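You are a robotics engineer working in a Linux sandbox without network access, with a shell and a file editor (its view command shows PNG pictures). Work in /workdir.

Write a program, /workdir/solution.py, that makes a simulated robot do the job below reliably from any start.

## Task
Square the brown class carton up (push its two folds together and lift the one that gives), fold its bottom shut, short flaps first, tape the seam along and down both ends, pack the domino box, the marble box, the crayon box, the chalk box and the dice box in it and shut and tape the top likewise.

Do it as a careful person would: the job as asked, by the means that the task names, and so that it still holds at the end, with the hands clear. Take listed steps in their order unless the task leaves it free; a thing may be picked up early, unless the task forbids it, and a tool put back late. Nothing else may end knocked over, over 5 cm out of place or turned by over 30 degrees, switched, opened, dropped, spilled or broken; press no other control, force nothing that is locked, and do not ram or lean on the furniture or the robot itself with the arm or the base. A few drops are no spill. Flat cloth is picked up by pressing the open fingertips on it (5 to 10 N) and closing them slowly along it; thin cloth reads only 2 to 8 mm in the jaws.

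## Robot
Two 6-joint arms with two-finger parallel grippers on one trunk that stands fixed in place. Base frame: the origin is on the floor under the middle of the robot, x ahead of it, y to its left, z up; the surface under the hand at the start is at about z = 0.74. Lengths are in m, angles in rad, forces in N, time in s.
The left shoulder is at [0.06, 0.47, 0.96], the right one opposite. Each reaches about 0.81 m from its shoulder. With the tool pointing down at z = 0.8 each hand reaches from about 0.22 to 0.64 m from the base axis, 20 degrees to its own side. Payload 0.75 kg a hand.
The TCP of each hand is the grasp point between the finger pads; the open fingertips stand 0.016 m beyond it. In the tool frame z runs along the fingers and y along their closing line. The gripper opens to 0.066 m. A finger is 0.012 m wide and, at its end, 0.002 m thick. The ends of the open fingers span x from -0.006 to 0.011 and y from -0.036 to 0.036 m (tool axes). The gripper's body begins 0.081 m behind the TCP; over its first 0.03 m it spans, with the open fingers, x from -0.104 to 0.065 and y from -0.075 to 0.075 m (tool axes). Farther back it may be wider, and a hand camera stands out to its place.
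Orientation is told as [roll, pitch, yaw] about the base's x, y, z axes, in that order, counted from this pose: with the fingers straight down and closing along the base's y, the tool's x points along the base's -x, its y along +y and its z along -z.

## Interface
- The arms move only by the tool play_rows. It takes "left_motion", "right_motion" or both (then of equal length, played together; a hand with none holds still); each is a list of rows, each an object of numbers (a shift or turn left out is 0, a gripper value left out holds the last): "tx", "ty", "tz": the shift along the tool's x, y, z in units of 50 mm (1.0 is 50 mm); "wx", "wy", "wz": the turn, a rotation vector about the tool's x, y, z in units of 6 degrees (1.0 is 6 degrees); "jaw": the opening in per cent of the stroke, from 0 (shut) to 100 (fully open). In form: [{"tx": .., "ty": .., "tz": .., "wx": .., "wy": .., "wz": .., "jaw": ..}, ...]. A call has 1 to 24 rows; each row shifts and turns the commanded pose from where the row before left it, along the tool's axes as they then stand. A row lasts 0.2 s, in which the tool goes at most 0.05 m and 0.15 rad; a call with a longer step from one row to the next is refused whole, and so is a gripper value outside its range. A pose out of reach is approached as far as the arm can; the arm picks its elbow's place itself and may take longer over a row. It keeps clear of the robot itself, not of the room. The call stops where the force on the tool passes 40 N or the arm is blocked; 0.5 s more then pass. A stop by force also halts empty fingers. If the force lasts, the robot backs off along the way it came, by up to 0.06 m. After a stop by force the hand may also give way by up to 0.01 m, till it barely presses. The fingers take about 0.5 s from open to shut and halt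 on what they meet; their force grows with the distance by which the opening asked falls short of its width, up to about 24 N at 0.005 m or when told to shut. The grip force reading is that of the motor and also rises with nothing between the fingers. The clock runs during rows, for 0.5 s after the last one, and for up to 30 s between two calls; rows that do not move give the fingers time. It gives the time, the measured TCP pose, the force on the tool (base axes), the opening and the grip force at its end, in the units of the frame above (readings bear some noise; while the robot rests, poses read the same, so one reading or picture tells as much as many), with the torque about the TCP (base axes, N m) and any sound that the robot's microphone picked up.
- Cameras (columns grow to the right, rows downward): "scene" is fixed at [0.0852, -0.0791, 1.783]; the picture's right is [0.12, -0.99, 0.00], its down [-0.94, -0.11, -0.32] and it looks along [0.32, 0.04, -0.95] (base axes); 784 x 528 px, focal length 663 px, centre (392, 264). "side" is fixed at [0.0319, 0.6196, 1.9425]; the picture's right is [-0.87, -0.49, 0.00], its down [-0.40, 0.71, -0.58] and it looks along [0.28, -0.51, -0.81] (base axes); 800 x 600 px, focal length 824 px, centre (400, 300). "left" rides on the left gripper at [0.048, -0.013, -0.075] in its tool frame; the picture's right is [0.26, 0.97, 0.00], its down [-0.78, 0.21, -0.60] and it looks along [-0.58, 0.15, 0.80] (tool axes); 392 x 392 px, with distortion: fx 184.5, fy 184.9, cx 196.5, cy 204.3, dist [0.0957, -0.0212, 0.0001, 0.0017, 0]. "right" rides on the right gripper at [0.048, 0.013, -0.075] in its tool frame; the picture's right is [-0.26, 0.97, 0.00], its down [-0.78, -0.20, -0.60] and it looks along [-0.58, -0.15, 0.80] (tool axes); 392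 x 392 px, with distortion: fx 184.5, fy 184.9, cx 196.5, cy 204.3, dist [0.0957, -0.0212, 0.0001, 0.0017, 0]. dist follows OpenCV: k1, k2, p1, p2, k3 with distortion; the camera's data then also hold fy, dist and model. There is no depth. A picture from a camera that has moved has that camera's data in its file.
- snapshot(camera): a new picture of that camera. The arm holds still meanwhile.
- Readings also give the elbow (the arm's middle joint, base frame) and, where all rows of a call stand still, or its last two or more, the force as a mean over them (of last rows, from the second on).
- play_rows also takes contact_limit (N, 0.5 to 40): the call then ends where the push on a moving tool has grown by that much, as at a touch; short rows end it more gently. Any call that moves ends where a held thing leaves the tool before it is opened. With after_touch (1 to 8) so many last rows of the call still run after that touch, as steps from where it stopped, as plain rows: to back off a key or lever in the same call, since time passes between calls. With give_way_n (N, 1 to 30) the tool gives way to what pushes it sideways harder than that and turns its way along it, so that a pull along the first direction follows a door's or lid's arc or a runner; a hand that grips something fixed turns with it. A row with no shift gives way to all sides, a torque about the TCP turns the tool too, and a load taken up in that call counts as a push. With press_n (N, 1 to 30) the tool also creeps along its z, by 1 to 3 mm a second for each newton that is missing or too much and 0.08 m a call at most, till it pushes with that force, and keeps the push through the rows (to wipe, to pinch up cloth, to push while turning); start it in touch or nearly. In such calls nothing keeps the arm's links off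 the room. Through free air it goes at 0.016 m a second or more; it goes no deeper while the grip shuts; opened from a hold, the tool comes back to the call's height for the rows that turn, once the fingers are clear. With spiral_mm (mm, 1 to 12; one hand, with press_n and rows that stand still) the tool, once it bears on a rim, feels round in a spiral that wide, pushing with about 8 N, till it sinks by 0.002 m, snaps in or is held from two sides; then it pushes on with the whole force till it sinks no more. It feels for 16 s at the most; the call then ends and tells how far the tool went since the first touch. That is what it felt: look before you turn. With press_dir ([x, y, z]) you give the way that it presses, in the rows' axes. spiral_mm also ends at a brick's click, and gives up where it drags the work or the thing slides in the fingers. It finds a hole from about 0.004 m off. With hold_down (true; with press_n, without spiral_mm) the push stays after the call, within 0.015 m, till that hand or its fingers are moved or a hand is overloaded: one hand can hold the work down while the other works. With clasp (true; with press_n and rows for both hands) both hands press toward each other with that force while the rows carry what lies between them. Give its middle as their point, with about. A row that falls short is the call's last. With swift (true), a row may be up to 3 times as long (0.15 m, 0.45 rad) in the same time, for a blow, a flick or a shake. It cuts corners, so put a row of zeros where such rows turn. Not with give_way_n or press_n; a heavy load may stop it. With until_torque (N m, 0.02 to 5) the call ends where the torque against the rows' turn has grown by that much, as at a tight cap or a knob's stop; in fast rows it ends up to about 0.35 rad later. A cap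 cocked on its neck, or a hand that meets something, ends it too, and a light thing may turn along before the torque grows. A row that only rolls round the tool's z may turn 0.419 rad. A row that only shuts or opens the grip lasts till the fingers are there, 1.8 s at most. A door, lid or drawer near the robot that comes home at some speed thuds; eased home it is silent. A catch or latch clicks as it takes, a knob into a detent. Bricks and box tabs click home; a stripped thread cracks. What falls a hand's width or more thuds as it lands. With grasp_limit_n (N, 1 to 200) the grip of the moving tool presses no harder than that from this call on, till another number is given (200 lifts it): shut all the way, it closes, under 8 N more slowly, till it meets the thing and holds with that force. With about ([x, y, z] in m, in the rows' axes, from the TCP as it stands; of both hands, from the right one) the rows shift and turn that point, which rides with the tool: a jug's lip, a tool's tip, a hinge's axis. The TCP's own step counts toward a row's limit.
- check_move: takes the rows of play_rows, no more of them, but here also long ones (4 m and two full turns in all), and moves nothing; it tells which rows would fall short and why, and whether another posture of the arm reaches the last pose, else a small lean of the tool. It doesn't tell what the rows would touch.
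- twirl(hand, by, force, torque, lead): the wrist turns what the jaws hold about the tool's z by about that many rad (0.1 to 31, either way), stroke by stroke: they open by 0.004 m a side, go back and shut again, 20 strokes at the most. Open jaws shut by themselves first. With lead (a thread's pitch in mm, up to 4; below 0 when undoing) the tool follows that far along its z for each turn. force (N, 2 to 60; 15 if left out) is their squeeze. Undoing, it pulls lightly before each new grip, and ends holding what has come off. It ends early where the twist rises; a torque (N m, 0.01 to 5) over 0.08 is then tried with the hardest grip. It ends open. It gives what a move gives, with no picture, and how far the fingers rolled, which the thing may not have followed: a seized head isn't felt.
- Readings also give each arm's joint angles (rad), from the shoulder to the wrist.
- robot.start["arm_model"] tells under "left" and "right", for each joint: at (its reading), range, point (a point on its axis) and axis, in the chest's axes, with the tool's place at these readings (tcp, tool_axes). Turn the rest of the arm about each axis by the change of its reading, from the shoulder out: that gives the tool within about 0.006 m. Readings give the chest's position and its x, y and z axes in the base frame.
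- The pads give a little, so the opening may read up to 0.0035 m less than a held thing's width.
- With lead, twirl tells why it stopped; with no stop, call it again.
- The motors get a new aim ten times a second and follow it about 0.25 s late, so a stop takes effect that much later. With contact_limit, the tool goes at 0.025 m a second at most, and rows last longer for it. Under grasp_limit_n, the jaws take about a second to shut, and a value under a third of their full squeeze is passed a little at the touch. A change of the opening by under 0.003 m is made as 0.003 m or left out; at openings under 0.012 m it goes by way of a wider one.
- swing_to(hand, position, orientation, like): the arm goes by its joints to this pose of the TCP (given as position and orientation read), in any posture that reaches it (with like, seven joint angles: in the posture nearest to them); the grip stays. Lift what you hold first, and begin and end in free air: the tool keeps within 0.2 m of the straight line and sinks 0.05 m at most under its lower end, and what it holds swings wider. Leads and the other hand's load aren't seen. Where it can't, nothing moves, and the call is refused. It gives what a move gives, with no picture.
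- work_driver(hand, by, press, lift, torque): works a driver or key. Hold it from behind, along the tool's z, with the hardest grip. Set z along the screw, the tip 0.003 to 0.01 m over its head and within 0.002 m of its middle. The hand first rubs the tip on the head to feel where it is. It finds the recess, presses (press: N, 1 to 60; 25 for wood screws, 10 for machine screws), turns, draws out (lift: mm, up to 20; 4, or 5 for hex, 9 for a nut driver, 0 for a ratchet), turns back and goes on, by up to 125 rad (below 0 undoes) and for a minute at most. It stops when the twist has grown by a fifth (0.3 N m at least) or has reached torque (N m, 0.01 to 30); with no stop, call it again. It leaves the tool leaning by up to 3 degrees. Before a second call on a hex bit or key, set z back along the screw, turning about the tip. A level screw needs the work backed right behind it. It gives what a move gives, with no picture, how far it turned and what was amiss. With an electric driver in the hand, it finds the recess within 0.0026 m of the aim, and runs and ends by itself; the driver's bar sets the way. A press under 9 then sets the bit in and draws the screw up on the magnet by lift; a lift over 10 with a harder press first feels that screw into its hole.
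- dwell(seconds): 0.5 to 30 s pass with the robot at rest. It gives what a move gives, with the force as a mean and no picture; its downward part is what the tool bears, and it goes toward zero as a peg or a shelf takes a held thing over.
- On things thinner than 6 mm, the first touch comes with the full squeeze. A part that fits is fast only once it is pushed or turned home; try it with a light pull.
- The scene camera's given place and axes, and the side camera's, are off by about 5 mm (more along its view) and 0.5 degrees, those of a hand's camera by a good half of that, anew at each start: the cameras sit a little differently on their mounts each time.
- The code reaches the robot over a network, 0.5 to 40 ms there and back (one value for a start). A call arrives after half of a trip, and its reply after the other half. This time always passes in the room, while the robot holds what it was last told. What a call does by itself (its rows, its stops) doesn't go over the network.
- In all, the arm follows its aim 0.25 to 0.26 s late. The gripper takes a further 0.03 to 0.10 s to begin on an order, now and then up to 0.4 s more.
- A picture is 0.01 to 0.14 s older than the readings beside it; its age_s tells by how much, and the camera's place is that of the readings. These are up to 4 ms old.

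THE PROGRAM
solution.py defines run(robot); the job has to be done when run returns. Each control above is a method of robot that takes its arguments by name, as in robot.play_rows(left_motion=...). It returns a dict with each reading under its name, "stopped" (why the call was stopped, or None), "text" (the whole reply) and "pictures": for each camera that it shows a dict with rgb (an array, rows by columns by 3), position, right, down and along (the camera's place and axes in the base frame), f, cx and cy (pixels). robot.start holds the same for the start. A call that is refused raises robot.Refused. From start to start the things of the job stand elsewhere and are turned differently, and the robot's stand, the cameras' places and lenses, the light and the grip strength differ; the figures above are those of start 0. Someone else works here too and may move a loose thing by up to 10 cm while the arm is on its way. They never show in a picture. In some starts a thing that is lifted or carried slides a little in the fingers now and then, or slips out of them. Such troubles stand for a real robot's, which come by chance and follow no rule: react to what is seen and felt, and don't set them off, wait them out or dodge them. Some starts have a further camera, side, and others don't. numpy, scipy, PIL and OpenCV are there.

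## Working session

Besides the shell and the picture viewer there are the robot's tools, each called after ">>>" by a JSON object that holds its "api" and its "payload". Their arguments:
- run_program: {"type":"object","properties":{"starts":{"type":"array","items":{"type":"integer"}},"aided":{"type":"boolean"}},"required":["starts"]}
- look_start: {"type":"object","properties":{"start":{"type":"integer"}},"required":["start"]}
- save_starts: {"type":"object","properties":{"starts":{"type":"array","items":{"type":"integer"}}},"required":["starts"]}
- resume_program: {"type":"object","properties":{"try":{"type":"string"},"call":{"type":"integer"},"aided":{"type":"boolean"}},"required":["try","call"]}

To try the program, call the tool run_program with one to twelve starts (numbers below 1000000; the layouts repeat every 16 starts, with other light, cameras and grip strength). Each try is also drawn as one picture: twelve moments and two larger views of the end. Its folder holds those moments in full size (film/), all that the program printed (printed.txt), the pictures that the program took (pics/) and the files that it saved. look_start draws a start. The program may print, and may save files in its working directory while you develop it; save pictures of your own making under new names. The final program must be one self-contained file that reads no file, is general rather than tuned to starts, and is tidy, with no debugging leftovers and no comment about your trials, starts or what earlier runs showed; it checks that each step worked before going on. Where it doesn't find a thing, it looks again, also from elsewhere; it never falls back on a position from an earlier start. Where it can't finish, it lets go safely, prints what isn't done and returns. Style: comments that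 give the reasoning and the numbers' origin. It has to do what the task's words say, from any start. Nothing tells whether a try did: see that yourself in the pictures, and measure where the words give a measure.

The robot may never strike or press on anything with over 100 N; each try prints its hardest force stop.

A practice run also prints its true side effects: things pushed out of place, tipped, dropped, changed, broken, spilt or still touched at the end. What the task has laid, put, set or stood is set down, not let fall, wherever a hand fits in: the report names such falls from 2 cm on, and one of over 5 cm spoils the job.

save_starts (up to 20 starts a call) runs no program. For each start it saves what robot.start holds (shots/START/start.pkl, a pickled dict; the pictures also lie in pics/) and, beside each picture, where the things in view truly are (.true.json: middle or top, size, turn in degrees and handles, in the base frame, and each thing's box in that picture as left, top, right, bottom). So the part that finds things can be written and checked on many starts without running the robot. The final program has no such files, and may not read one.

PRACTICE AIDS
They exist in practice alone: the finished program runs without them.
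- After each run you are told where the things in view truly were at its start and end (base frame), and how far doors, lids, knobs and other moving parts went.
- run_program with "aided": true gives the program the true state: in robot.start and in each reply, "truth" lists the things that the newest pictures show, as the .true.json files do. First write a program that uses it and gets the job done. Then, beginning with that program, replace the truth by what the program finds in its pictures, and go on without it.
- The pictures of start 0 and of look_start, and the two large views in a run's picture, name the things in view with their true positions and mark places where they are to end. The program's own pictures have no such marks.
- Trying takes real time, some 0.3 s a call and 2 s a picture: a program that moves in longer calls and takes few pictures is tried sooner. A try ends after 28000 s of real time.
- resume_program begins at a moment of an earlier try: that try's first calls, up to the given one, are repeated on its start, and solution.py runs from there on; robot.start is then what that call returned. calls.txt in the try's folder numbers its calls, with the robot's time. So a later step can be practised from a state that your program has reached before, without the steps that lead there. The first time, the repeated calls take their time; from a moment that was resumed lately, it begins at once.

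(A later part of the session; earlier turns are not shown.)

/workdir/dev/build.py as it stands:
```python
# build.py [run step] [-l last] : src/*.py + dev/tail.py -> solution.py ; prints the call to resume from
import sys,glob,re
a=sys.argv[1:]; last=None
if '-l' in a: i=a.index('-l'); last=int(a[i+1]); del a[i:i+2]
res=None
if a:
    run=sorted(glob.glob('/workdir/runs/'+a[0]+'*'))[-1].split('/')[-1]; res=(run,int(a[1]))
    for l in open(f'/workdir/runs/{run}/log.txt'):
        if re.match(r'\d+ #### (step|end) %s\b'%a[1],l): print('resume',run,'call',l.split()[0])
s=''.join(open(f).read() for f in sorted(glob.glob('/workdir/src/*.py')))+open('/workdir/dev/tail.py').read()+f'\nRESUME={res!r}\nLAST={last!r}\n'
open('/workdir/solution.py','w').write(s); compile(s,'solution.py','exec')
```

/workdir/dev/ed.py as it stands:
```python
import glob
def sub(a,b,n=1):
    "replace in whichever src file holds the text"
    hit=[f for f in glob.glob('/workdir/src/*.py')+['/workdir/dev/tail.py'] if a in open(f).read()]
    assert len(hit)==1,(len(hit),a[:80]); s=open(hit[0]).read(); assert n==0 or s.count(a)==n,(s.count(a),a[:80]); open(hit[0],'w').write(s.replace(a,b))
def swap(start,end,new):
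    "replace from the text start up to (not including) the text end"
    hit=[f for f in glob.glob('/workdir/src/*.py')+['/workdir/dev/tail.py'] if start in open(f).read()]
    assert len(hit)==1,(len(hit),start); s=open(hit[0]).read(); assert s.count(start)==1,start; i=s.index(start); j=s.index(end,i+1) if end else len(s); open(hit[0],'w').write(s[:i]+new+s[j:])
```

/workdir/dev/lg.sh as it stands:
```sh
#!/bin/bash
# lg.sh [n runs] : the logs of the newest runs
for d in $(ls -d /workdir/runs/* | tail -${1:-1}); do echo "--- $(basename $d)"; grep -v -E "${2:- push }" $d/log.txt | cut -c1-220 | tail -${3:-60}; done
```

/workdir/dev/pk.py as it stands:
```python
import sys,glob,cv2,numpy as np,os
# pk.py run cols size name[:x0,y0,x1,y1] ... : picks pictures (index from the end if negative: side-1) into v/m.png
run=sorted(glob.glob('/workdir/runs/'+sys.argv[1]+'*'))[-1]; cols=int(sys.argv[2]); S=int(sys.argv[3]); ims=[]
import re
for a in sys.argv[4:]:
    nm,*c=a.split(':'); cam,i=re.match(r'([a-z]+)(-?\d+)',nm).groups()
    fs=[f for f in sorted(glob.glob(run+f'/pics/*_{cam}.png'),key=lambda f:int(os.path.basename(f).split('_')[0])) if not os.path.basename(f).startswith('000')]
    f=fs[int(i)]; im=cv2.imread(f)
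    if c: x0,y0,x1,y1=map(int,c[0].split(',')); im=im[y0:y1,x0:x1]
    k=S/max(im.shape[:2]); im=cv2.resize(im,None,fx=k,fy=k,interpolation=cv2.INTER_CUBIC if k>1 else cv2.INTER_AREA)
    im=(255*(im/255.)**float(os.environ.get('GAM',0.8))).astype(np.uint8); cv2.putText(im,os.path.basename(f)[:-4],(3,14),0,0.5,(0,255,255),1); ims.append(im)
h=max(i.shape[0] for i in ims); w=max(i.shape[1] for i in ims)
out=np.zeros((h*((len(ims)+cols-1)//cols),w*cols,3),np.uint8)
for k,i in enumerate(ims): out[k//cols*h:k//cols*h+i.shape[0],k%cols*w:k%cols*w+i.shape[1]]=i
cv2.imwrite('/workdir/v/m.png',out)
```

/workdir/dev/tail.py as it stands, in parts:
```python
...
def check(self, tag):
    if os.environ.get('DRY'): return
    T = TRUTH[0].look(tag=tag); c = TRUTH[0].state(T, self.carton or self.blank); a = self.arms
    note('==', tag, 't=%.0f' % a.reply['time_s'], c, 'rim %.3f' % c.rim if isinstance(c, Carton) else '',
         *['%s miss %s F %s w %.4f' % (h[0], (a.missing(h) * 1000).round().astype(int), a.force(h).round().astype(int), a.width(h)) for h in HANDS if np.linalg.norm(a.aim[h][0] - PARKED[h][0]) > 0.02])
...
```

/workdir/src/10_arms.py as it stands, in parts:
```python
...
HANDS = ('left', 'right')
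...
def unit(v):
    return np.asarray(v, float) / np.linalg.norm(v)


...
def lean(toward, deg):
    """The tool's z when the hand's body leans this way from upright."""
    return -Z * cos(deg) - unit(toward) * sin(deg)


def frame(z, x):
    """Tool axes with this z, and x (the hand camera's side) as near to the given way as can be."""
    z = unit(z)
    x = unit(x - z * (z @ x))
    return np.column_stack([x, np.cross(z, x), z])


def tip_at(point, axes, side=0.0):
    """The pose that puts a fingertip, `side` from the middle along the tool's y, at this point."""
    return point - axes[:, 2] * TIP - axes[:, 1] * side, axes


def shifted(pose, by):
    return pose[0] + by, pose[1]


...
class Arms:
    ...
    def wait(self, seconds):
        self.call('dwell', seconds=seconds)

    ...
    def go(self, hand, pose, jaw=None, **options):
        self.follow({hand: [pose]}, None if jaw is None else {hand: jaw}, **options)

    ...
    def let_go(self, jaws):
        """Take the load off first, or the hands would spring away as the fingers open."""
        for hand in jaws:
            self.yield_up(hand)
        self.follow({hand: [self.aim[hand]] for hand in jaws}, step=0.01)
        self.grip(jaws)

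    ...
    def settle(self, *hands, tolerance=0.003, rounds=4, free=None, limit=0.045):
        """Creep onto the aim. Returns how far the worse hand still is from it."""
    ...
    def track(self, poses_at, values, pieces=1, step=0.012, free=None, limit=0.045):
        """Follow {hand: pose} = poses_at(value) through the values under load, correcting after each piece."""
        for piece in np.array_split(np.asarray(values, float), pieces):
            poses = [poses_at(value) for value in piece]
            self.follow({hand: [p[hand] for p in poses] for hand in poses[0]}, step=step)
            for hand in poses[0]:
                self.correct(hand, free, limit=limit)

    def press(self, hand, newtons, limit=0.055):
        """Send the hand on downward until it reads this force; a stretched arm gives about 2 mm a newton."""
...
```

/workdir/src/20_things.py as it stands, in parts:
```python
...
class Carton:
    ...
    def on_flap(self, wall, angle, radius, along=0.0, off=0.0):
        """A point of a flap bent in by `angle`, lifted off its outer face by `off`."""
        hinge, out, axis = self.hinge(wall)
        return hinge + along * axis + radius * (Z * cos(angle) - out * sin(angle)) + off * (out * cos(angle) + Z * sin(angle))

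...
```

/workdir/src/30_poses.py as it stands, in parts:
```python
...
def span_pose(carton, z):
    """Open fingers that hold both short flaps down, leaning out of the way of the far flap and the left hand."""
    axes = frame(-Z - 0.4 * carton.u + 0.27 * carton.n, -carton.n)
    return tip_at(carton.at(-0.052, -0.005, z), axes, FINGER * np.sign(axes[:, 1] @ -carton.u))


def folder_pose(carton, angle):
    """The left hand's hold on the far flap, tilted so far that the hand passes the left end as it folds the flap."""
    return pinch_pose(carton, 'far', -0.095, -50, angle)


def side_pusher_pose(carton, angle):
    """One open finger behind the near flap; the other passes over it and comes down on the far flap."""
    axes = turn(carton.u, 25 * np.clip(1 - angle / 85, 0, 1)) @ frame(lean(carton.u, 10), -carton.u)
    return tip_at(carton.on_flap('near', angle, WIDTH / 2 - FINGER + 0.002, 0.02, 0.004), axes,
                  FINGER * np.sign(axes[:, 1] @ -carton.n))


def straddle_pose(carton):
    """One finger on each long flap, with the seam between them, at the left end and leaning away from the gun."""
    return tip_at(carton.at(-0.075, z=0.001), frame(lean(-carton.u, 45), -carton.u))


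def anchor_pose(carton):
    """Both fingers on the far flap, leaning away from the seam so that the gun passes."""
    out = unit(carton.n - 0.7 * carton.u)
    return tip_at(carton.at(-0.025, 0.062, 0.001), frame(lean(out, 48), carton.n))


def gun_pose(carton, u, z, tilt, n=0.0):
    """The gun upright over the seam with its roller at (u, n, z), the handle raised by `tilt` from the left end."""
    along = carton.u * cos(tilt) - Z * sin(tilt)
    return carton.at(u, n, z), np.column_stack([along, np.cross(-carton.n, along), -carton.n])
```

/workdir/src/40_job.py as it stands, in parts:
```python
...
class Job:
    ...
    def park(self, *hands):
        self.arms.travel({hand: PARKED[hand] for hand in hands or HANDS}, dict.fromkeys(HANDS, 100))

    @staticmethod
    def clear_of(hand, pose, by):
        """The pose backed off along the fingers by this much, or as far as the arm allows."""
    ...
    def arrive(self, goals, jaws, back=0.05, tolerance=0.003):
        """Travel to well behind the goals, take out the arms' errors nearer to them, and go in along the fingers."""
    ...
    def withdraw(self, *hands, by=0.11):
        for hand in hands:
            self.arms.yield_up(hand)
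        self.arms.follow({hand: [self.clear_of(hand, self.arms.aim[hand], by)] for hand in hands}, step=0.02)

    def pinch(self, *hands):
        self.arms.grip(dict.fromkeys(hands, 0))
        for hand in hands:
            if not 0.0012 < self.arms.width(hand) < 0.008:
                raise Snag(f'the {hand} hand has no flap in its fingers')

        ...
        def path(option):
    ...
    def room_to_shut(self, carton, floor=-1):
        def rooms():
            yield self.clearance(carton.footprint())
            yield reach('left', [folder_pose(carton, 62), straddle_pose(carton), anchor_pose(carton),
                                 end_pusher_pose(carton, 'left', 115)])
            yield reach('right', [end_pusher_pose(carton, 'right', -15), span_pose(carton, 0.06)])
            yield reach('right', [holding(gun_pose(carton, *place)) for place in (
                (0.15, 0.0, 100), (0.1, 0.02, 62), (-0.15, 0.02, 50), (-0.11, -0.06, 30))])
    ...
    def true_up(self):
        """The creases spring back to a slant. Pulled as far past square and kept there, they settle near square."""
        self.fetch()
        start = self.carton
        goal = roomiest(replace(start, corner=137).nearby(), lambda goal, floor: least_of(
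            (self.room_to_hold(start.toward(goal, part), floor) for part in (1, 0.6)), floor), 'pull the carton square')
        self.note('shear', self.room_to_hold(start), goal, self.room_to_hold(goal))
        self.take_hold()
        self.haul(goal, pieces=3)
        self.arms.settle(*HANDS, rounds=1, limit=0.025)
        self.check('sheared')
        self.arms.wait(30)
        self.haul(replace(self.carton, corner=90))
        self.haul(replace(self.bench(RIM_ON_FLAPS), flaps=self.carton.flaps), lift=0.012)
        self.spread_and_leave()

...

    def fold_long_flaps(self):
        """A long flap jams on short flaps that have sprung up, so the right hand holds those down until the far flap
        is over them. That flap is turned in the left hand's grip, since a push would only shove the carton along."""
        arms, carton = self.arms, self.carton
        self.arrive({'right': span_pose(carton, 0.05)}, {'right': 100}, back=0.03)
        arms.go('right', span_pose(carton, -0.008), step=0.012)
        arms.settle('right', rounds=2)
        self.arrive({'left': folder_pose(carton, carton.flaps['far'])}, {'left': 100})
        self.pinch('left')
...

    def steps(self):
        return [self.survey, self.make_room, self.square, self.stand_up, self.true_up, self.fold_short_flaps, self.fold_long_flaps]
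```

```bash
cd /workdir && dev/lg.sh
```

```text
--- 067_start12
102 #### step 4 true_up t=136
102 fetch C(0.390,-0.160 y-50.0 c56 L0 R0 N0 F0) 0.030
122 eyes carton C(0.396,-0.158 y-53.7 c58 L0 R0 N-1 F1)
122 shear 0.038 C(0.436,-0.218 y-53.7 c137 L0 R0 N-1 F1) 0.027
132 == sheared t=182 C(0.439,-0.214 y-52.7 c135 L-12 R-6 N-0 F-4) rim 0.930 l miss [ 2  1 -5] F [ 5 -9 12] w 0.0029 r miss [-1  0  0] F [-5  4  0] w 0.0029
135 bench C(0.370,-0.180 y-35.0 c90 L0 R0 N0 F0) 0.019
140 == spread t=225 C(0.367,-0.175 y-41.0 c93 L-2 R-2 N-42 F-48) rim 0.926 l miss [ 5 -1  6] F [ 2 -2 10] w 0.0046 r miss [ 2 -4  2] F [5 2 4] w 0.0026
153 eyes carton C(0.362,-0.175 y-31.2 c87 L-2 R-1 N-18 F-21)
153 #### step 5 fold_short_flaps t=244
167 == short in t=263 C(0.370,-0.176 y-33.1 c88 L129 R114 N-18 F-21) rim 0.929 l miss [-6 -2 -1] F [ 5  0 11] w 0.0328 r miss [ 4 -2  4] F [-5  0  1] w 0.0331
179 eyes carton C(0.361,-0.170 y-30.9 c89 L79 R70 N-18 F-21)
179 #### step 6 fold_long_flaps t=310
193 == span t=329 C(0.371,-0.170 y-29.8 c90 L102 R92 N-18 F-28) rim 0.927 l miss [ 3  6 -7] F [ 0 -1  4] w 0.0032 r miss [-1  1  1] F [0 1 2] w 0.0658
197 == far in t=338 C(0.379,-0.157 y-31.6 c92 L102 R89 N-28 F68) rim 0.926 l miss [ 0  1 -9] F [ 2 -9 19] w 0.0038 r miss [ 0 -1  2] F [-1  3  3] w 0.0658
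207 == near in t=351 C(0.405,-0.126 y-16.7 c88 L87 R89 N-14 F66) rim 0.925 l miss [-15 -10 -10] F [-2 14 18] w 0.0035 r miss [-11  10  -4] F [ -4 -17   6] w 0.0661
213 == flat t=356 C(0.383,-0.093 y1.9 c88 L86 R89 N-7 F55) rim 0.927 l miss [-6 -2  7] F [1 6 2] w 0.0400 r miss [ 3 -9  5] F [-5 -1 14] w 0.0661
226 eyes carton C(0.449,-0.114 y-10.0 c88 L90 R90 N-8 F90)
226 #### end 7
```

```bash
cd /workdir && ls runs/067_start12/pics | tail -24 | grep png | tr '\n' ' '; ls runs/067_start12/film; python3 dev/pk.py 067 2 600 scene-4:400,50,720,330 scene-3:400,50,720,330 side-4 side-3
```

```text
183_right.png 199_scene.png 206_scene.png 207_side.png 208_right.png 209_left.png 211_right.png 227_scene.png 231_scene.png 241_scene.png 247_scene.png 260_scene.png 00_105s.png
01_120s.png
02_143s.png
03_160s.png
04_181s.png
05_212s.png
06_238s.png
07_252s.png
08_304s.png
09_329s.png
10_356s.png
11_373s.pngTraceback (most recent call last):
  File "/workdir/dev/pk.py", line 8, in <module>
    f=fs[int(i)]; im=cv2.imread(f)
      ~~^^^^^^^^
IndexError: list index out of range
```

View /workdir/v/m.png

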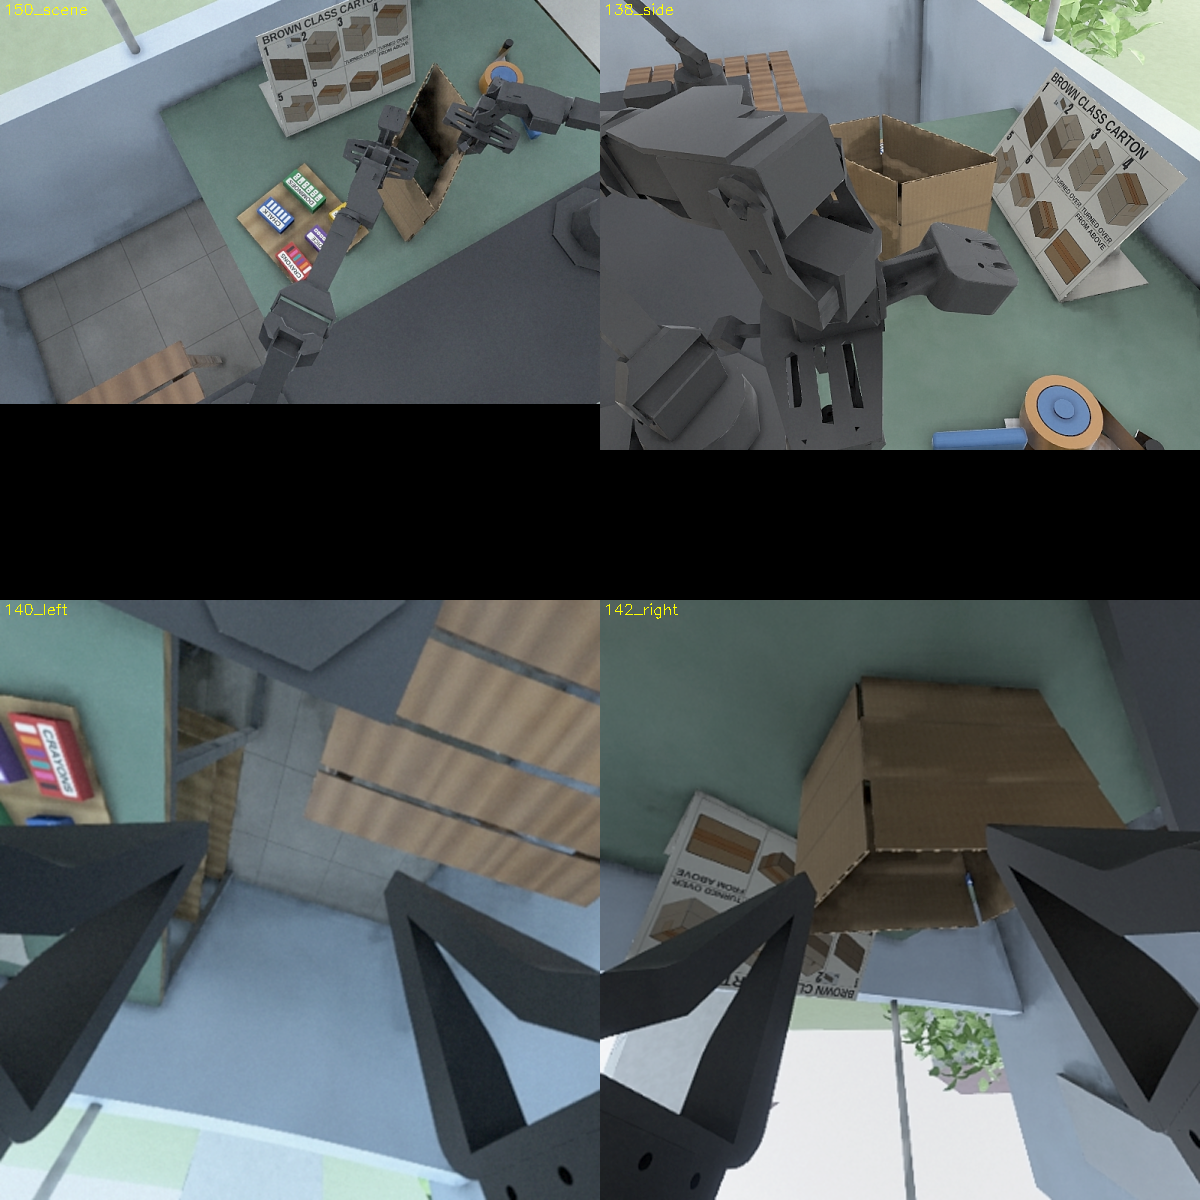

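```bash
cd /workdir && python3 dev/pk.py 067 2 480 scene-5:400,50,720,330 scene-4:400,50,720,330 scene-3:400,50,720,330 scene-2:400,50,720,330
```

```text
(no output)
```

View /workdir/v/m.png

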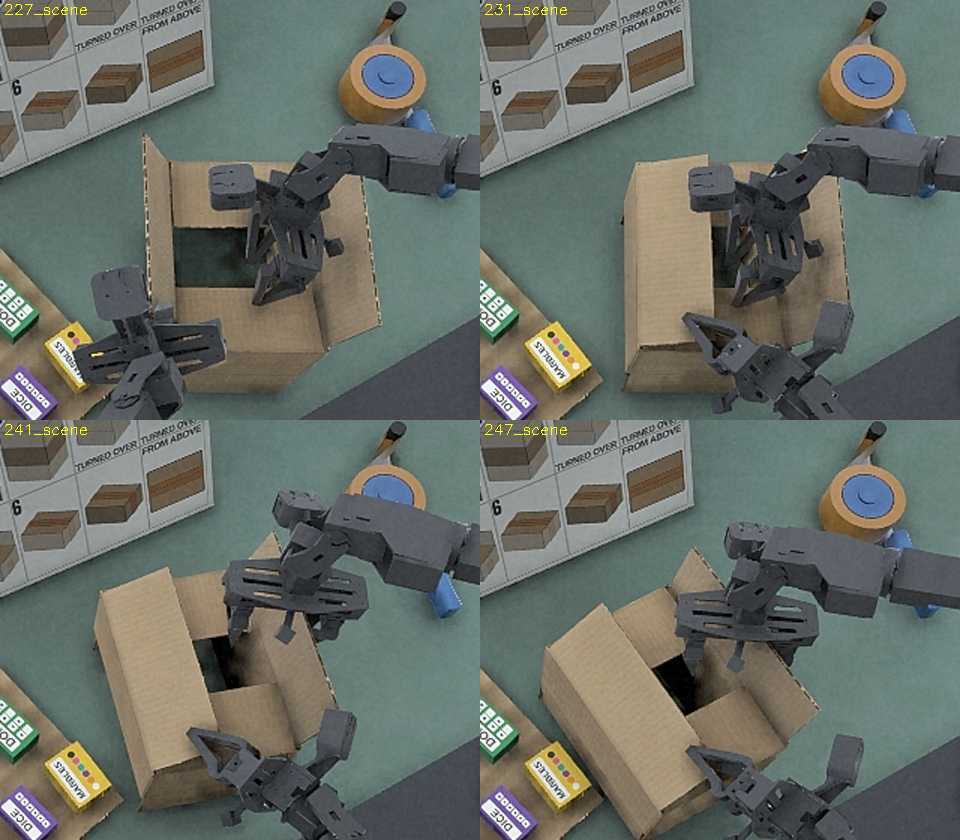

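```bash
cd /workdir && cat > /tmp/e.py <<'EOF'
import sys; sys.path.insert(0,'/workdir/dev')
from ed import *
sub("""        arms.wait(30)
        arms.track(poses, (100, 80, 60, 45))
""","""        for n in (1, 2, 4):
            for _ in range(n):
                arms.wait(30)
            self.check('held')
            arms.track(poses, (100, 80, 60, 45))
            self.check('rest')
            arms.wait(10)
            self.check('rest+10')
            arms.track(poses, (60, 80, 100, 115), pieces=2)
            arms.settle(*HANDS, rounds=2)
        arms.track(poses, (100, 80, 60, 45))
""")
EOF
cp src/40_job.py /tmp/40.bak; python3 /tmp/e.py && python3 dev/build.py 067 5 -l 6; cp /tmp/40.bak src/40_job.py
```

```text
resume 067_start12 call 153
```

>>> {"api": "resume_program", "payload": {"try": "067_start12", "call": 153, "aided": true}}

```text
start 12: the program ran to its end; ended at 545 s after 59 calls; force stops 0; side effects: none; picture: runs/068_start12/film.png
truly, at the start (base frame, m): domino box middle [0.512, 0.089, 0.767], turned 15.0 degrees; brown class carton inside top [0.352, -0.153, 0.828], turned -101.0 degrees; marble box middle [0.389, 0.036, 0.768], turned 8.0 degrees; crayon box middle [0.355, 0.203, 0.763], turned 10.0 degrees; chalk box middle [0.492, 0.187, 0.762], turned 17.0 degrees; dice box middle [0.375, 0.119, 0.765], turned 14.0 degrees; brown class carton left wall middle [0.402, -0.128, 0.749], turned to 2.0 degrees (shut 90.0, open 0.0); brown class carton left bottom flap middle [0.314, -0.11, 0.749], turned to 0.0 degrees (shut 90.0, open 0.0); brown class carton front bottom flap middle [0.304, -0.144, 0.742], turned to 0.0 degrees (shut 90.0, open 0.0); brown class carton left top flap middle [0.491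, -0.145, 0.749], turned to 0.0 degrees (shut 90.0, open 0.0); brown class carton back wall middle [0.363, -0.329, 0.752], turned to 178.0 degrees (shut 90.0, open 0.0); brown class carton front top flap middle [0.488, -0.18, 0.742], turned to 0.0 degrees (shut 90.0, open 0.0); brown class carton back bottom flap middle [0.27, -0.31, 0.752], turned to 0.0 degrees (shut 90.0, open 0.0); brown class carton back top flap middle [0.455, -0.347, 0.752], turned to 0.0 degrees (shut 90.0, open 0.0); brown class carton right wall middle [0.356, -0.363, 0.745], turned to 2.0 degrees (shut 90.0, open 0.0); brown class carton right bottom flap middle [0.267, -0.346, 0.745], turned to -0.0 degrees (shut 90.0, open 0.0)
truly, at the end (base frame, m): brown class carton middle [0.304, -0.236, 0.876], turned -31.0 degrees; domino box middle [0.512, 0.089, 0.767], turned 15.0 degrees; brown class carton inside top [0.348, -0.161, 0.921], turned -31.0 degrees; marble box middle [0.389, 0.036, 0.768], turned 7.0 degrees; crayon box middle [0.355, 0.203, 0.763], turned 10.0 degrees; chalk box middle [0.492, 0.187, 0.762], turned 17.0 degrees; dice box middle [0.375, 0.119, 0.765], turned 14.0 degrees; brown class carton front bottom flap middle [0.297, -0.247, 0.968], turned to -17.9 degrees (shut 90.0, open 0.0)
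truly, parts that move: brown class carton left wall turns from 90 (shut) to 0 (open) degrees: 2 at the start, 2 to 135 on the way, 88.3 at the end; brown class carton left bottom flap turns from 90 (shut) to 0 (open) degrees: 0 at the start, -12.1 to 129.4 on the way, 78.5 at the end; brown class carton front bottom flap turns from 90 (shut) to 0 (open) degrees: 0 at the start, -41.7 to 0.6 on the way, -17.9 at the end; brown class carton left top flap turns from 90 (shut) to 0 (open) degrees: 0 at the start, -0.9 to 0 on the way, -0.7 at the end; brown class carton back wall turns from 90 (shut) to 0 (open) degrees: 178 at the start, 45 to 178 on the way, 91.7 at the end; brown class carton front top flap turns from 90 (shut) to 0 (open) degrees: 0 at the start, -0.4 to 12.5 on the way, 0.7 at the end; brown class carton back bottom flap turns from 90 (shut) to 0 (open) degrees: 0 at the start, -48.5 to 0.8 on the way, -21 at the end; brown class carton back top flap turns from 90 (shut) to 0 (open) degrees: 0 at the start, -8.3 to 1 on the way, 0.3 at the end
```

```bash
cd /workdir && dev/lg.sh
```

```text
--- 068_start12
153 #### step 5 fold_short_flaps t=244
167 == short in t=263 C(0.370,-0.178 y-33.2 c88 L129 R114 N-18 F-21) rim 0.927 l miss [-4  0 -2] F [ 5 -6 12] w 0.0328 r miss [3 0 7] F [-3  0  1] w 0.0328
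169 == held t=293 C(0.370,-0.177 y-33.1 c88 L129 R114 N-18 F-21) rim 0.928 l miss [-3  0 -2] F [ 3 -2 10] w 0.0328 r miss [ 2 -1  5] F [-1  1  2] w 0.0331
171 == rest t=295 C(0.364,-0.172 y-31.9 c89 L84 R69 N-18 F-21) rim 0.927 l miss [13  3 28] F [ 1 -6  1] w 0.0328 r miss [ 0  2 13] F [-1  0  0] w 0.0331
173 == rest+10 t=306 C(0.364,-0.172 y-31.9 c89 L79 R69 N-18 F-21) rim 0.927 l miss [15  2 27] F [ 1 -3  0] w 0.0328 r miss [-1  2 11] F [-1  0  0] w 0.0331
180 == held t=372 C(0.363,-0.171 y-32.1 c88 L126 R118 N-18 F-21) rim 0.927 l miss [-3 -1  1] F [2 0 7] w 0.0328 r miss [ 2 -2  7] F [0 0 2] w 0.0331
182 == rest t=374 C(0.359,-0.169 y-31.7 c89 L83 R71 N-18 F-21) rim 0.927 l miss [ 6  3 26] F [ 2 -5  0] w 0.0328 r miss [ 5 -2 18] F [ 0 -1 -2] w 0.0331
184 == rest+10 t=384 C(0.359,-0.169 y-31.7 c89 L79 R71 N-18 F-21) rim 0.927 l miss [ 7  2 25] F [ 1 -3  1] w 0.0328 r miss [ 5 -2 15] F [ 0  0 -1] w 0.0331
193 == held t=511 C(0.359,-0.168 y-31.7 c88 L126 R120 N-18 F-21) rim 0.927 l miss [-1 -1  3] F [ 1 -1  4] w 0.0328 r miss [ 1 -1  6] F [1 0 2] w 0.0331
195 == rest t=513 C(0.355,-0.165 y-31.4 c88 L83 R72 N-18 F-21) rim 0.927 l miss [ 5  2 26] F [ 2 -6  0] w 0.0328 r miss [ 3 -2 14] F [-1  0 -1] w 0.0331
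197 == rest+10 t=524 C(0.355,-0.165 y-31.4 c88 L80 R72 N-18 F-21) rim 0.927 l miss [ 6  1 24] F [ 2 -3  0] w 0.0328 r miss [ 2 -2 12] F [ 0 -1 -2] w 0.0331
212 eyes carton C(0.351,-0.162 y-30.9 c88 L78 R72 N-18 F-21)
212 #### end 6
```

```bash
cd /workdir && cat > /tmp/e.py <<'EOF'
import sys; sys.path.insert(0,'/workdir/dev')
from ed import *
swap("def anchor_pose(","def gun_pose(",'''def anchor_pose(carton, angle=90, radius=0.025, along=-0.025):
    """Shut fingers on the far flap, leaning away from the seam so that the other hand or the gun passes."""
    out = unit(carton.n - 0.7 * carton.u)
    return tip_at(carton.on_flap('far', angle, radius, along, 0.001), frame(lean(out, 48), carton.n))


''')
swap("    def fold_long_flaps(","    def steps(",'''    def fold_far_flap(self):
        """A long flap jams on short flaps that have sprung up, so the right hand holds those down until the far flap
        is over them. That flap is first creased in the left hand's grip, since a push would only shove the carton along."""
        arms, carton = self.arms, self.carton
        self.arrive({'right': span_pose(carton, 0.05)}, {'right': 100}, back=0.03)
        arms.go('right', span_pose(carton, -0.008), step=0.012)
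        arms.settle('right', rounds=2)
        self.arrive({'left': folder_pose(carton, carton.flaps['far'])}, {'left': 100})
        self.pinch('left')
        self.check('span')

        def folder(angle):
            return {'left': folder_pose(carton, angle)}

        def pusher(angle):
            return {'left': anchor_pose(carton, angle, 0.052, -0.05)}

        arms.track(folder, np.linspace(carton.flaps['far'], 58, 10)[1:], pieces=3, limit=0.025)
        self.check('far in')
        arms.wait(4)
        arms.track(folder, (48, 38), limit=0.025)
        arms.let_go({'left': 70})
        self.withdraw('left', by=0.07)
        self.arrive(pusher(15), {'left': 0}, back=0.02)
        self.check('far rest')
        arms.track(pusher, range(22, 60, 6), pieces=2)
        self.withdraw('right', by=0.12)
        arms.track(pusher, (70, 80, 90), pieces=2, free=Z)
        arms.press('left', 13)
        arms.settle('left', rounds=2, free=Z)
        self.park('right')
        self.carton = self.eyes.carton(replace(carton, flaps={**carton.flaps, 'left': 90, 'right': 90, 'far': 90}))

    def fold_near_flap(self):
        """The left hand holds the carton down meanwhile, and then takes over both flaps."""
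        arms, carton = self.arms, self.carton

        def pusher(angle):
            return {'right': side_pusher_pose(carton, angle)}

        first = carton.flaps['near'] - 15
        self.arrive(pusher(first), {'right': 100})
        arms.track(pusher, np.linspace(first, 68, 10)[1:], pieces=4)
        self.check('near in')
        arms.track(pusher, (78, 88), pieces=2, free=Z)
        arms.press('right', 7)
        self.withdraw('left', by=0.05)
        self.check('flat')
        self.arrive({'left': shifted(straddle_pose(carton), 0.015 * Z)}, {'left': 100}, back=0.02)
        arms.go('left', straddle_pose(carton), step=0.006)
        arms.press('left', 13)
        arms.settle('left', rounds=2, free=Z)
        self.withdraw('right', by=0.1)
        self.park('right')
        self.carton = self.eyes.carton(replace(carton, flaps=dict.fromkeys(carton.flaps, 90.0)))

''')
sub("self.fold_short_flaps, self.fold_long_flaps]","self.fold_short_flaps, self.fold_far_flap, self.fold_near_flap]")
sub("dict.fromkeys(HANDS, 100))\n\n    @staticmethod\n    def clear_of","dict.fromkeys(hands or HANDS, 100))\n\n    @staticmethod\n    def clear_of")
sub("folder_pose(carton, 62), straddle_pose(carton), anchor_pose(carton),","folder_pose(carton, 58), straddle_pose(carton), anchor_pose(carton), anchor_pose(carton, 90, 0.052, -0.05),")
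EOF
python3 /tmp/e.py && python3 dev/build.py 067 6 -l 8
```

```text
resume 067_start12 call 179
```

>>> {"api": "resume_program", "payload": {"try": "067_start12", "call": 179, "aided": true}}

```text
start 12: the program ran to its end; ended at 400 s after 63 calls; force stops 0; side effects: class carton back bottom is still touched; class carton front bottom is still touched; picture: runs/069_start12/film.png
truly, at the start (base frame, m): domino box middle [0.512, 0.089, 0.767], turned 15.0 degrees; brown class carton inside top [0.352, -0.153, 0.828], turned -101.0 degrees; marble box middle [0.389, 0.036, 0.768], turned 8.0 degrees; crayon box middle [0.355, 0.203, 0.763], turned 10.0 degrees; chalk box middle [0.492, 0.187, 0.762], turned 17.0 degrees; dice box middle [0.375, 0.119, 0.765], turned 14.0 degrees; brown class carton left wall middle [0.402, -0.128, 0.749], turned to 2.0 degrees (shut 90.0, open 0.0); brown class carton left bottom flap middle [0.314, -0.11, 0.749], turned to 0.0 degrees (shut 90.0, open 0.0); brown class carton front bottom flap middle [0.304, -0.144, 0.742], turned to 0.0 degrees (shut 90.0, open 0.0); brown class carton left top flap middle [0.491, -0.145, 0.749], turned to 0.0 degrees (shut 90.0, open 0.0); brown class carton back wall middle [0.363, -0.329, 0.752], turned to 178.0 degrees (shut 90.0, open 0.0); brown class carton front top flap middle [0.488, -0.18, 0.742], turned to 0.0 degrees (shut 90.0, open 0.0); brown class carton back bottom flap middle [0.27, -0.31, 0.752], turned to 0.0 degrees (shut 90.0, open 0.0); brown class carton back top flap middle [0.455, -0.347, 0.752], turned to 0.0 degrees (shut 90.0, open 0.0); brown class carton right wall middle [0.356, -0.363, 0.745], turned to 2.0 degrees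 (shut 90.0, open 0.0); brown class carton right bottom flap middle [0.267, -0.346, 0.745], turned to -0.0 degrees (shut 90.0, open 0.0)
truly, at the end (base frame, m): brown class carton middle [0.356, -0.212, 0.876], turned -26.0 degrees; domino box middle [0.512, 0.089, 0.767], turned 15.0 degrees; brown class carton inside top [0.394, -0.134, 0.92], turned -26.0 degrees; marble box middle [0.389, 0.036, 0.768], turned 7.0 degrees; crayon box middle [0.355, 0.203, 0.763], turned 10.0 degrees; chalk box middle [0.492, 0.187, 0.762], turned 17.0 degrees; dice box middle [0.375, 0.119, 0.765], turned 14.0 degrees; brown class carton left bottom flap middle [0.324, -0.099, 0.922], turned to 90.0 degrees (shut 90.0, open 0.0); brown class carton left wall middle [0.285, -0.08, 0.875], turned to 90.1 degrees (shut 90.0, open 0.0); brown class carton front bottom flap middle [0.375, -0.173, 0.928], turned to 87.8 degrees (shut 90.0, open 0.0); brown class carton back bottom flap middle [0.413, -0.094, 0.925], turned to 90.3 degrees (shut 90.0, open 0.0); brown class carton back wall middle [0.432, -0.056, 0.874], turned to 89.9 degrees (shut 90.0, open 0.0); brown class carton right bottom flap middle [0.465, -0.168, 0.922], turned to 90.0 degrees (shut 90.0, open 0.0); brown class carton left top flap middle [0.284, -0.081, 0.785], turned to -0.4 degrees (shut 90.0, open 0.0); brown class carton front top flap middle [0.354, -0.215, 0.783], turned to -3.1 degrees (shut 90.0, open 0.0); brown class carton back top flap middle [0.427, -0.066, 0.782], turned to 13.7 degrees (shut 90.0, open 0.0)
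truly, parts that move: brown class carton left wall turns from 90 (shut) to 0 (open) degrees: 2 at the start, 2 to 92.1 on the way, 90.1 at the end; brown class carton left bottom flap turns from 90 (shut) to 0 (open) degrees: 0 at the start, -1.5 to 129.9 on the way, 90 at the end; brown class carton front bottom flap turns from 90 (shut) to 0 (open) degrees: 0 at the start, -26 to 88 on the way, 87.8 at the end; brown class carton left top flap turns from 90 (shut) to 0 (open) degrees: 0 at the start, -0.9 to 0 on the way, -0.4 at the end; brown class carton back wall turns from 90 (shut) to 0 (open) degrees: 178 at the start, 87.9 to 178 on the way, 89.9 at the end; brown class carton front top flap turns from 90 (shut) to 0 (open) degrees: 0 at the start, -3.1 to 1.5 on the way, -3.1 at the end; brown class carton back bottom flap turns from 90 (shut) to 0 (open) degrees: 0 at the start, -28.1 to 90.3 on the way, 90.3 at the end; brown class carton back top flap turns from 90 (shut) to 0 (open) degrees: 0 at the start, -1.1 to 17.5 on the way, 13.7 at the end
```

```bash
cd /workdir && dev/lg.sh
```

```text
--- 069_start12
179 #### step 6 fold_far_flap t=310
193 == span t=328 C(0.372,-0.169 y-29.8 c90 L104 R91 N-18 F-28) rim 0.927 l miss [ 2  6 -5] F [-2 -2  4] w 0.0032 r miss [0 1 2] F [0 0 2] w 0.0658
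197 == far in t=337 C(0.378,-0.158 y-31.2 c92 L103 R90 N-25 F61) rim 0.926 l miss [ 0  1 -9] F [ 2 -4 17] w 0.0029 r miss [ 1 -1  2] F [0 4 1] w 0.0658
208 == far rest t=356 C(0.376,-0.161 y-29.7 c92 L104 R90 N-22 F34) rim 0.927 l miss [ 0 -2 -2] F [-3  1 -1] w 0.0000 r miss [0 0 3] F [-1  1  3] w 0.0655
216 eyes carton C(0.376,-0.165 y-29.7 c91 L90 R90 N-18 F90)
216 #### step 7 fold_near_flap t=367
225 == near in t=378 C(0.396,-0.135 y-27.1 c91 L90 R90 N28 F90) rim 0.925 l miss [ 0  1 -3] F [1 0 9] w 0.0000 r miss [ 0  0 -6] F [-6 -6 12] w 0.0661
229 == flat t=381 C(0.394,-0.139 y-27.1 c91 L90 R89 N80 F86) rim 0.926 l miss [ 0  2 22] F [ 3 -3 -1] w 0.0000 r miss [-1 -2 -3] F [ 0 -4 11] w 0.0661
242 eyes carton C(0.394,-0.134 y-26.2 c90 L90 R90 N88 F90)
242 #### end 8
```

```bash
cd /workdir && cat dev/gun.py; sed -n 1,60p runs/053_start0/solution.py | cut -c1-220; tail -45 runs/053_start0/printed.txt | cut -c1-200
```

```text
from kin import *
LEAN=np.radians(46)
RT=frame(-Z*np.cos(LEAN)+X*np.sin(LEAN),x=X)   # tool in gun frame (u,v,n)
PT=np.array([0.038-0.235,0.034,-0.010])           # TCP from the roller's middle
def tool(roller,G): return roller+G@PT, G@RT
def upright(t,psi):
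    psi=np.radians(psi); u=-np.cos(psi)*t-np.sin(psi)*Z; n=np.cross(Z,t); return np.c_[u,np.cross(n,u),n]
def pick(b,h='right',g=None):
    g=g or b.all['blue tape gun']
    hp=np.array(g['handles'][0]); a=np.radians(g['yaw']); G=Rz(a); ro=hp+G@np.array([0.235,-0.034,0])
    p,R=tool(ro,G)
    b.jgo(h,p+Z*0.12,R,jaw=70); b.go(h,p+Z*0.04); b.settle(h,p+Z*0.04,R); b.by(h,-Z*0.041,step=0.015); b.jaw(h,0); b.show(h)
    b.by(h,Z*0.2,step=0.02)
    return ro,G
def roller(b,h='right'):
    p,R=b.pose(h); G=R@RT.T; return p-G@PT,G
G0={'handles':[[0.363,-0.592,0.769]],'yaw':10.0}
def gunlog(b,m,t,top,tag=''):
    "read roller and, from the truth, the true one"
    nl=np.cross(Z,t); A=np.array([t,nl,Z]); o=m+Z*top
    for c in ('side','scene'):
        b.snap(c); g=b.thing('blue tape gun')
        if g and g.get('handles'): break
    r,G=roller(b); s=f"{b.n} {tag} read {(A@(r-o)*1000).round()} F {(A@b.F('right')).round(1)} w {b.r['right_grip_width']}"
    if g and g.get('handles'):
        hp=A@(np.array(g['handles'][0])-o); e=A@(np.array(g['centre'])-o)-hp
        psi=np.arctan2(-e[2],-e[0])+np.arctan2(0.017,0.0934); sw=np.arcsin(e[1]/0.095)
        uu=np.array([-np.cos(psi)*np.cos(sw),np.sin(sw),-np.sin(psi)*np.cos(sw)]); vv=np.array([-np.sin(psi),0,np.cos(psi)])
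        s+=f" true {((hp+0.235*uu-0.034*vv)*1000).round()} psi {np.degrees(psi):.0f} swivel {np.degrees(sw):.0f}"
    print(s)
def truecarton(b):
    "middle, u from the newest truth (needs two opposite pivots or the inside)"
    t=b.thing('inside')
    if t: return np.array(t['top'])*[1,1,0],Rz(np.radians(t['yaw']))@X
def gunlog2(b,top,tag=''):
    for c in ('side','scene'):
        b.snap(c); g=b.thing('blue tape gun'); C=truecarton(b)
        if g and g.get('handles') and C: break
    else: print('unseen'); return None
    m,u=C; t=-u; nl=np.cross(Z,t); A=np.array([t,nl,Z]); o=m+Z*top; r,G=roller(b)
    hp=A@(np.array(g['handles'][0])-o); e=A@(np.array(g['centre'])-o)-hp
    psi=np.arctan2(-e[2],-e[0])+np.arctan2(0.017,0.0934); sw=np.arcsin(e[1]/0.095)
    uu=np.array([-np.cos(psi)*np.cos(sw),np.sin(sw),-np.sin(psi)*np.cos(sw)]); vv=np.array([-np.sin(psi),0,np.cos(psi)]); tr=hp+0.235*uu-0.034*vv
    print(f"{b.n} {tag} m {m[:2]} {np.degrees(np.arctan2(u[1],u[0])):.0f} read {(A@(r-o)*1000).round()} F {(A@b.F('right')).round(1)} true {(tr*1000).round()} psi {np.degrees(psi):.0f}")
    return m,u,tr
import sys; sys.path.insert(0,'/workdir/dev')
from st import *
def run(robot):
    b=Bot(robot); b.load('039_start0',308); top=0.928
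    m=np.array([0.391,-0.144,0]); u=az(-27.1); t=-u; h='right'; nl=np.cross(Z,t); n=-nl
    P=lambda s,z,psi,l=0.0:tool(m+t*s+Z*(top+z)+nl*l,upright(t,psi))
    l=0.002
    for s,z,ps in [(-0.15,-0.02,105),(-0.125,-0.02,105),(-0.11,-0.02,105),(-0.10,-0.02,105),(-0.09,-0.02,105),(-0.09,-0.01,105),(-0.09,0,105),(-0.09,0.008,105),(-0.09,0.016,105),(-0.09,0.02,95)]:
        b.go(h,*P(s,z,ps,l),step=0.004,ang=0.06); r=gunlog2(b,top,(s,z))
        if r: l-=0.7*r[2][1]
    b.show('left')
310 (-0.15, -0.02) m [ 0.389 -0.142] -27 read [-151.    7.  -33.] F [ 4.4  3.7 -6.4] true [-150.   -4.  -36.] psi 105
312 (-0.125, -0.02) m [ 0.388 -0.142] -27 read [-138.   14.  -46.] F [-6.9 -4.7 -2.5] true [-139.    4.  -50.] psi 105
314 (-0.11, -0.02) m [ 0.388 -0.142] -27 read [-133.   15.  -45.] F [-9.5 -3.2 -2.8] true [-140.    4.  -52.] psi 102
316 (-0.1, -0.02) m [ 0.388 -0.142] -27 read [-126.   13.  -46.] F [-8.9 -3.5 -3.1] true [-140.    1.  -55.] psi 100
318 (-0.09, -0.02) m [ 0.388 -0.142] -27 read [-119.   12.  -46.] F [-9.3 -3.2 -1.8] true [-139.    2.  -58.] psi 98
   !! 319 heard: rip
320 (-0.09, -0.01) m [ 0.388 -0.142] -27 read [-119.   13.  -38.] F [-3.7  1.5 -6.9] true [-139.    1.  -51.] psi 97
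   !! 321 heard: rip
322 (-0.09, 0) m [ 0.388 -0.142] -27 read [-120.   12.  -27.] F [-3.5  1.9 -6.9] true [-139.    1.  -39.] psi 97
324 (-0.09, 0.008) m [ 0.388 -0.142] -27 read [-120.   12.  -17.] F [-3.1  1.9 -5.4] true [-139.   -2.  -29.] psi 97
326 (-0.09, 0.016) m [ 0.388 -0.142] -27 read [-120.   12.   -9.] F [-3.   1.2 -7. ] true [-140.    0.  -21.] psi 97
   !! 327 heard: rip
328 (-0.09, 0.02) m [ 0.388 -0.142] -27 read [-118.   11.   -4.] F [-8.2 -3.3 -2.8] true [-140.   -0.  -13.] psi 88
#328 t=609.3  l p [ 0.32  -0.103  0.943] err [-1.9 -5.6 29.2] [-2.2 -2.2 -0.7] F [-2.4  1.2 12.4] T [0.12, -0.06, 0.02] w 0.0655 0.0
```

```bash
cd /workdir && for r in $(seq 36 53); do d=runs/0${r}_start0; echo "$r rips $(grep -o rip $d/printed.txt | wc -l) snap $(grep -o snap $d/printed.txt | wc -l) $(grep -o "load([^)]*)" $d/solution.py)"; done; for r in 039 040; do echo "--- $r"; sed -n 3,40p runs/${r}_start0/solution.py | cut -c1-240; grep -E "read|heard" runs/${r}_start0/printed.txt | cut -c1-150 | head -50; done
```

```text
36 rips 0 snap 0 load('034_start0',246)
37 rips 0 snap 0 load('036_start0',262)
38 rips 1 snap 1 load('037_start0',279)
39 rips 0 snap 0 load('038_start0',293)
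40 rips 2 snap 0 load('039_start0',329)
41 rips 1 snap 1 load('040_start0',341)
42 rips 2 snap 1 load('039_start0',329)
43 rips 8 snap 0 load('039_start0',329)
44 rips 7 snap 1 load('043_start0',360)
45 rips 2 snap 1 load('044_start0',375)
46 rips 0 snap 0 load('045_start0',405)
47 rips 0 snap 0 load('046_start0',414)
48 rips 0 snap 0 load('047_start0',453)
49 rips 0 snap 0 load('046_start0',414)
50 rips 0 snap 0 load('039_start0',308)
51 rips 2 snap 1 load('039_start0',308)
52 rips 17 snap 5 load('051_start0',314)
53 rips 3 snap 0 load('039_start0',308)
--- 039
def run(robot):
    b=Bot(robot); b.load('038_start0',293); top=0.928
    m=np.array([0.391,-0.144,0]); u=az(-27.1); t=-u; h='right'
    pick(b,g=G0)
    def sh(tag):
        b.snap('side'); r,G=roller(b); print(b.n,tag,'roller s,lat,z',np.array([(r-m)@t,(r-m)@np.cross(Z,t),r[2]-top]),'F',b.F(h),b.r['right_grip_width'],b.angles())
    P=lambda s,z,psi:tool(m+t*s+Z*(top+z),upright(t,psi))
    b.by(h,Z*0.12); b.jgo(h,*P(-0.17,0.03,95)); b.go(h,*P(-0.16,-0.05,95)); b.settle(h,*P(-0.16,-0.05,95)); sh('ready'); b.snap('right','left','scene')
    for i in range(4): b.by(h,t*0.011); sh(i)
    b.snap('right','scene')
    for i in range(3): b.by(h,Z*0.018); sh(i)
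    b.snap('right','scene')
308 ready roller s,lat,z [-0.159  0.    -0.049] F [ 1.7  1.  -4.5] 0.0219 bbf=90.3 bw=92.3 fbf=88.2 ftf=0.8 lbf=90 ltf=0.5 lw=87.7 rbf=90
--- 040
def run(robot):
    b=Bot(robot); b.load('039_start0',329); top=0.928
    m=np.array([0.391,-0.144,0]); u=az(-27.1); t=-u; h='right'; nl=np.cross(Z,t)
    def sh(tag):
        b.snap('side'); r,G=roller(b); print(b.n,tag,'roller s,lat,z',np.array([(r-m)@t,(r-m)@nl,r[2]-top]),'F',b.F(h),b.r['right_grip_width'],b.angles())
    P=lambda s,z,psi:tool(m+t*s+Z*(top+z)+nl*0.008,upright(t,psi))
    off=b.cmd[h][0]-b.p(h); print(off)
    def Q(*a): p,R=P(*a); return p,R
    b.go(h,*Q(-0.112,0.012,95),step=0.01); sh('on')
    b.go(h,*Q(-0.11,0.004,92),step=0.01); sh('on')
    for s,ps in ((-0.08,88),(-0.05,85),(-0.02,82)):
        b.go(h,*Q(s,0.004,ps),step=0.01); sh(s)
    b.snap('scene','left')
   !! 330 heard: rip
   !! 338 heard: rip
```

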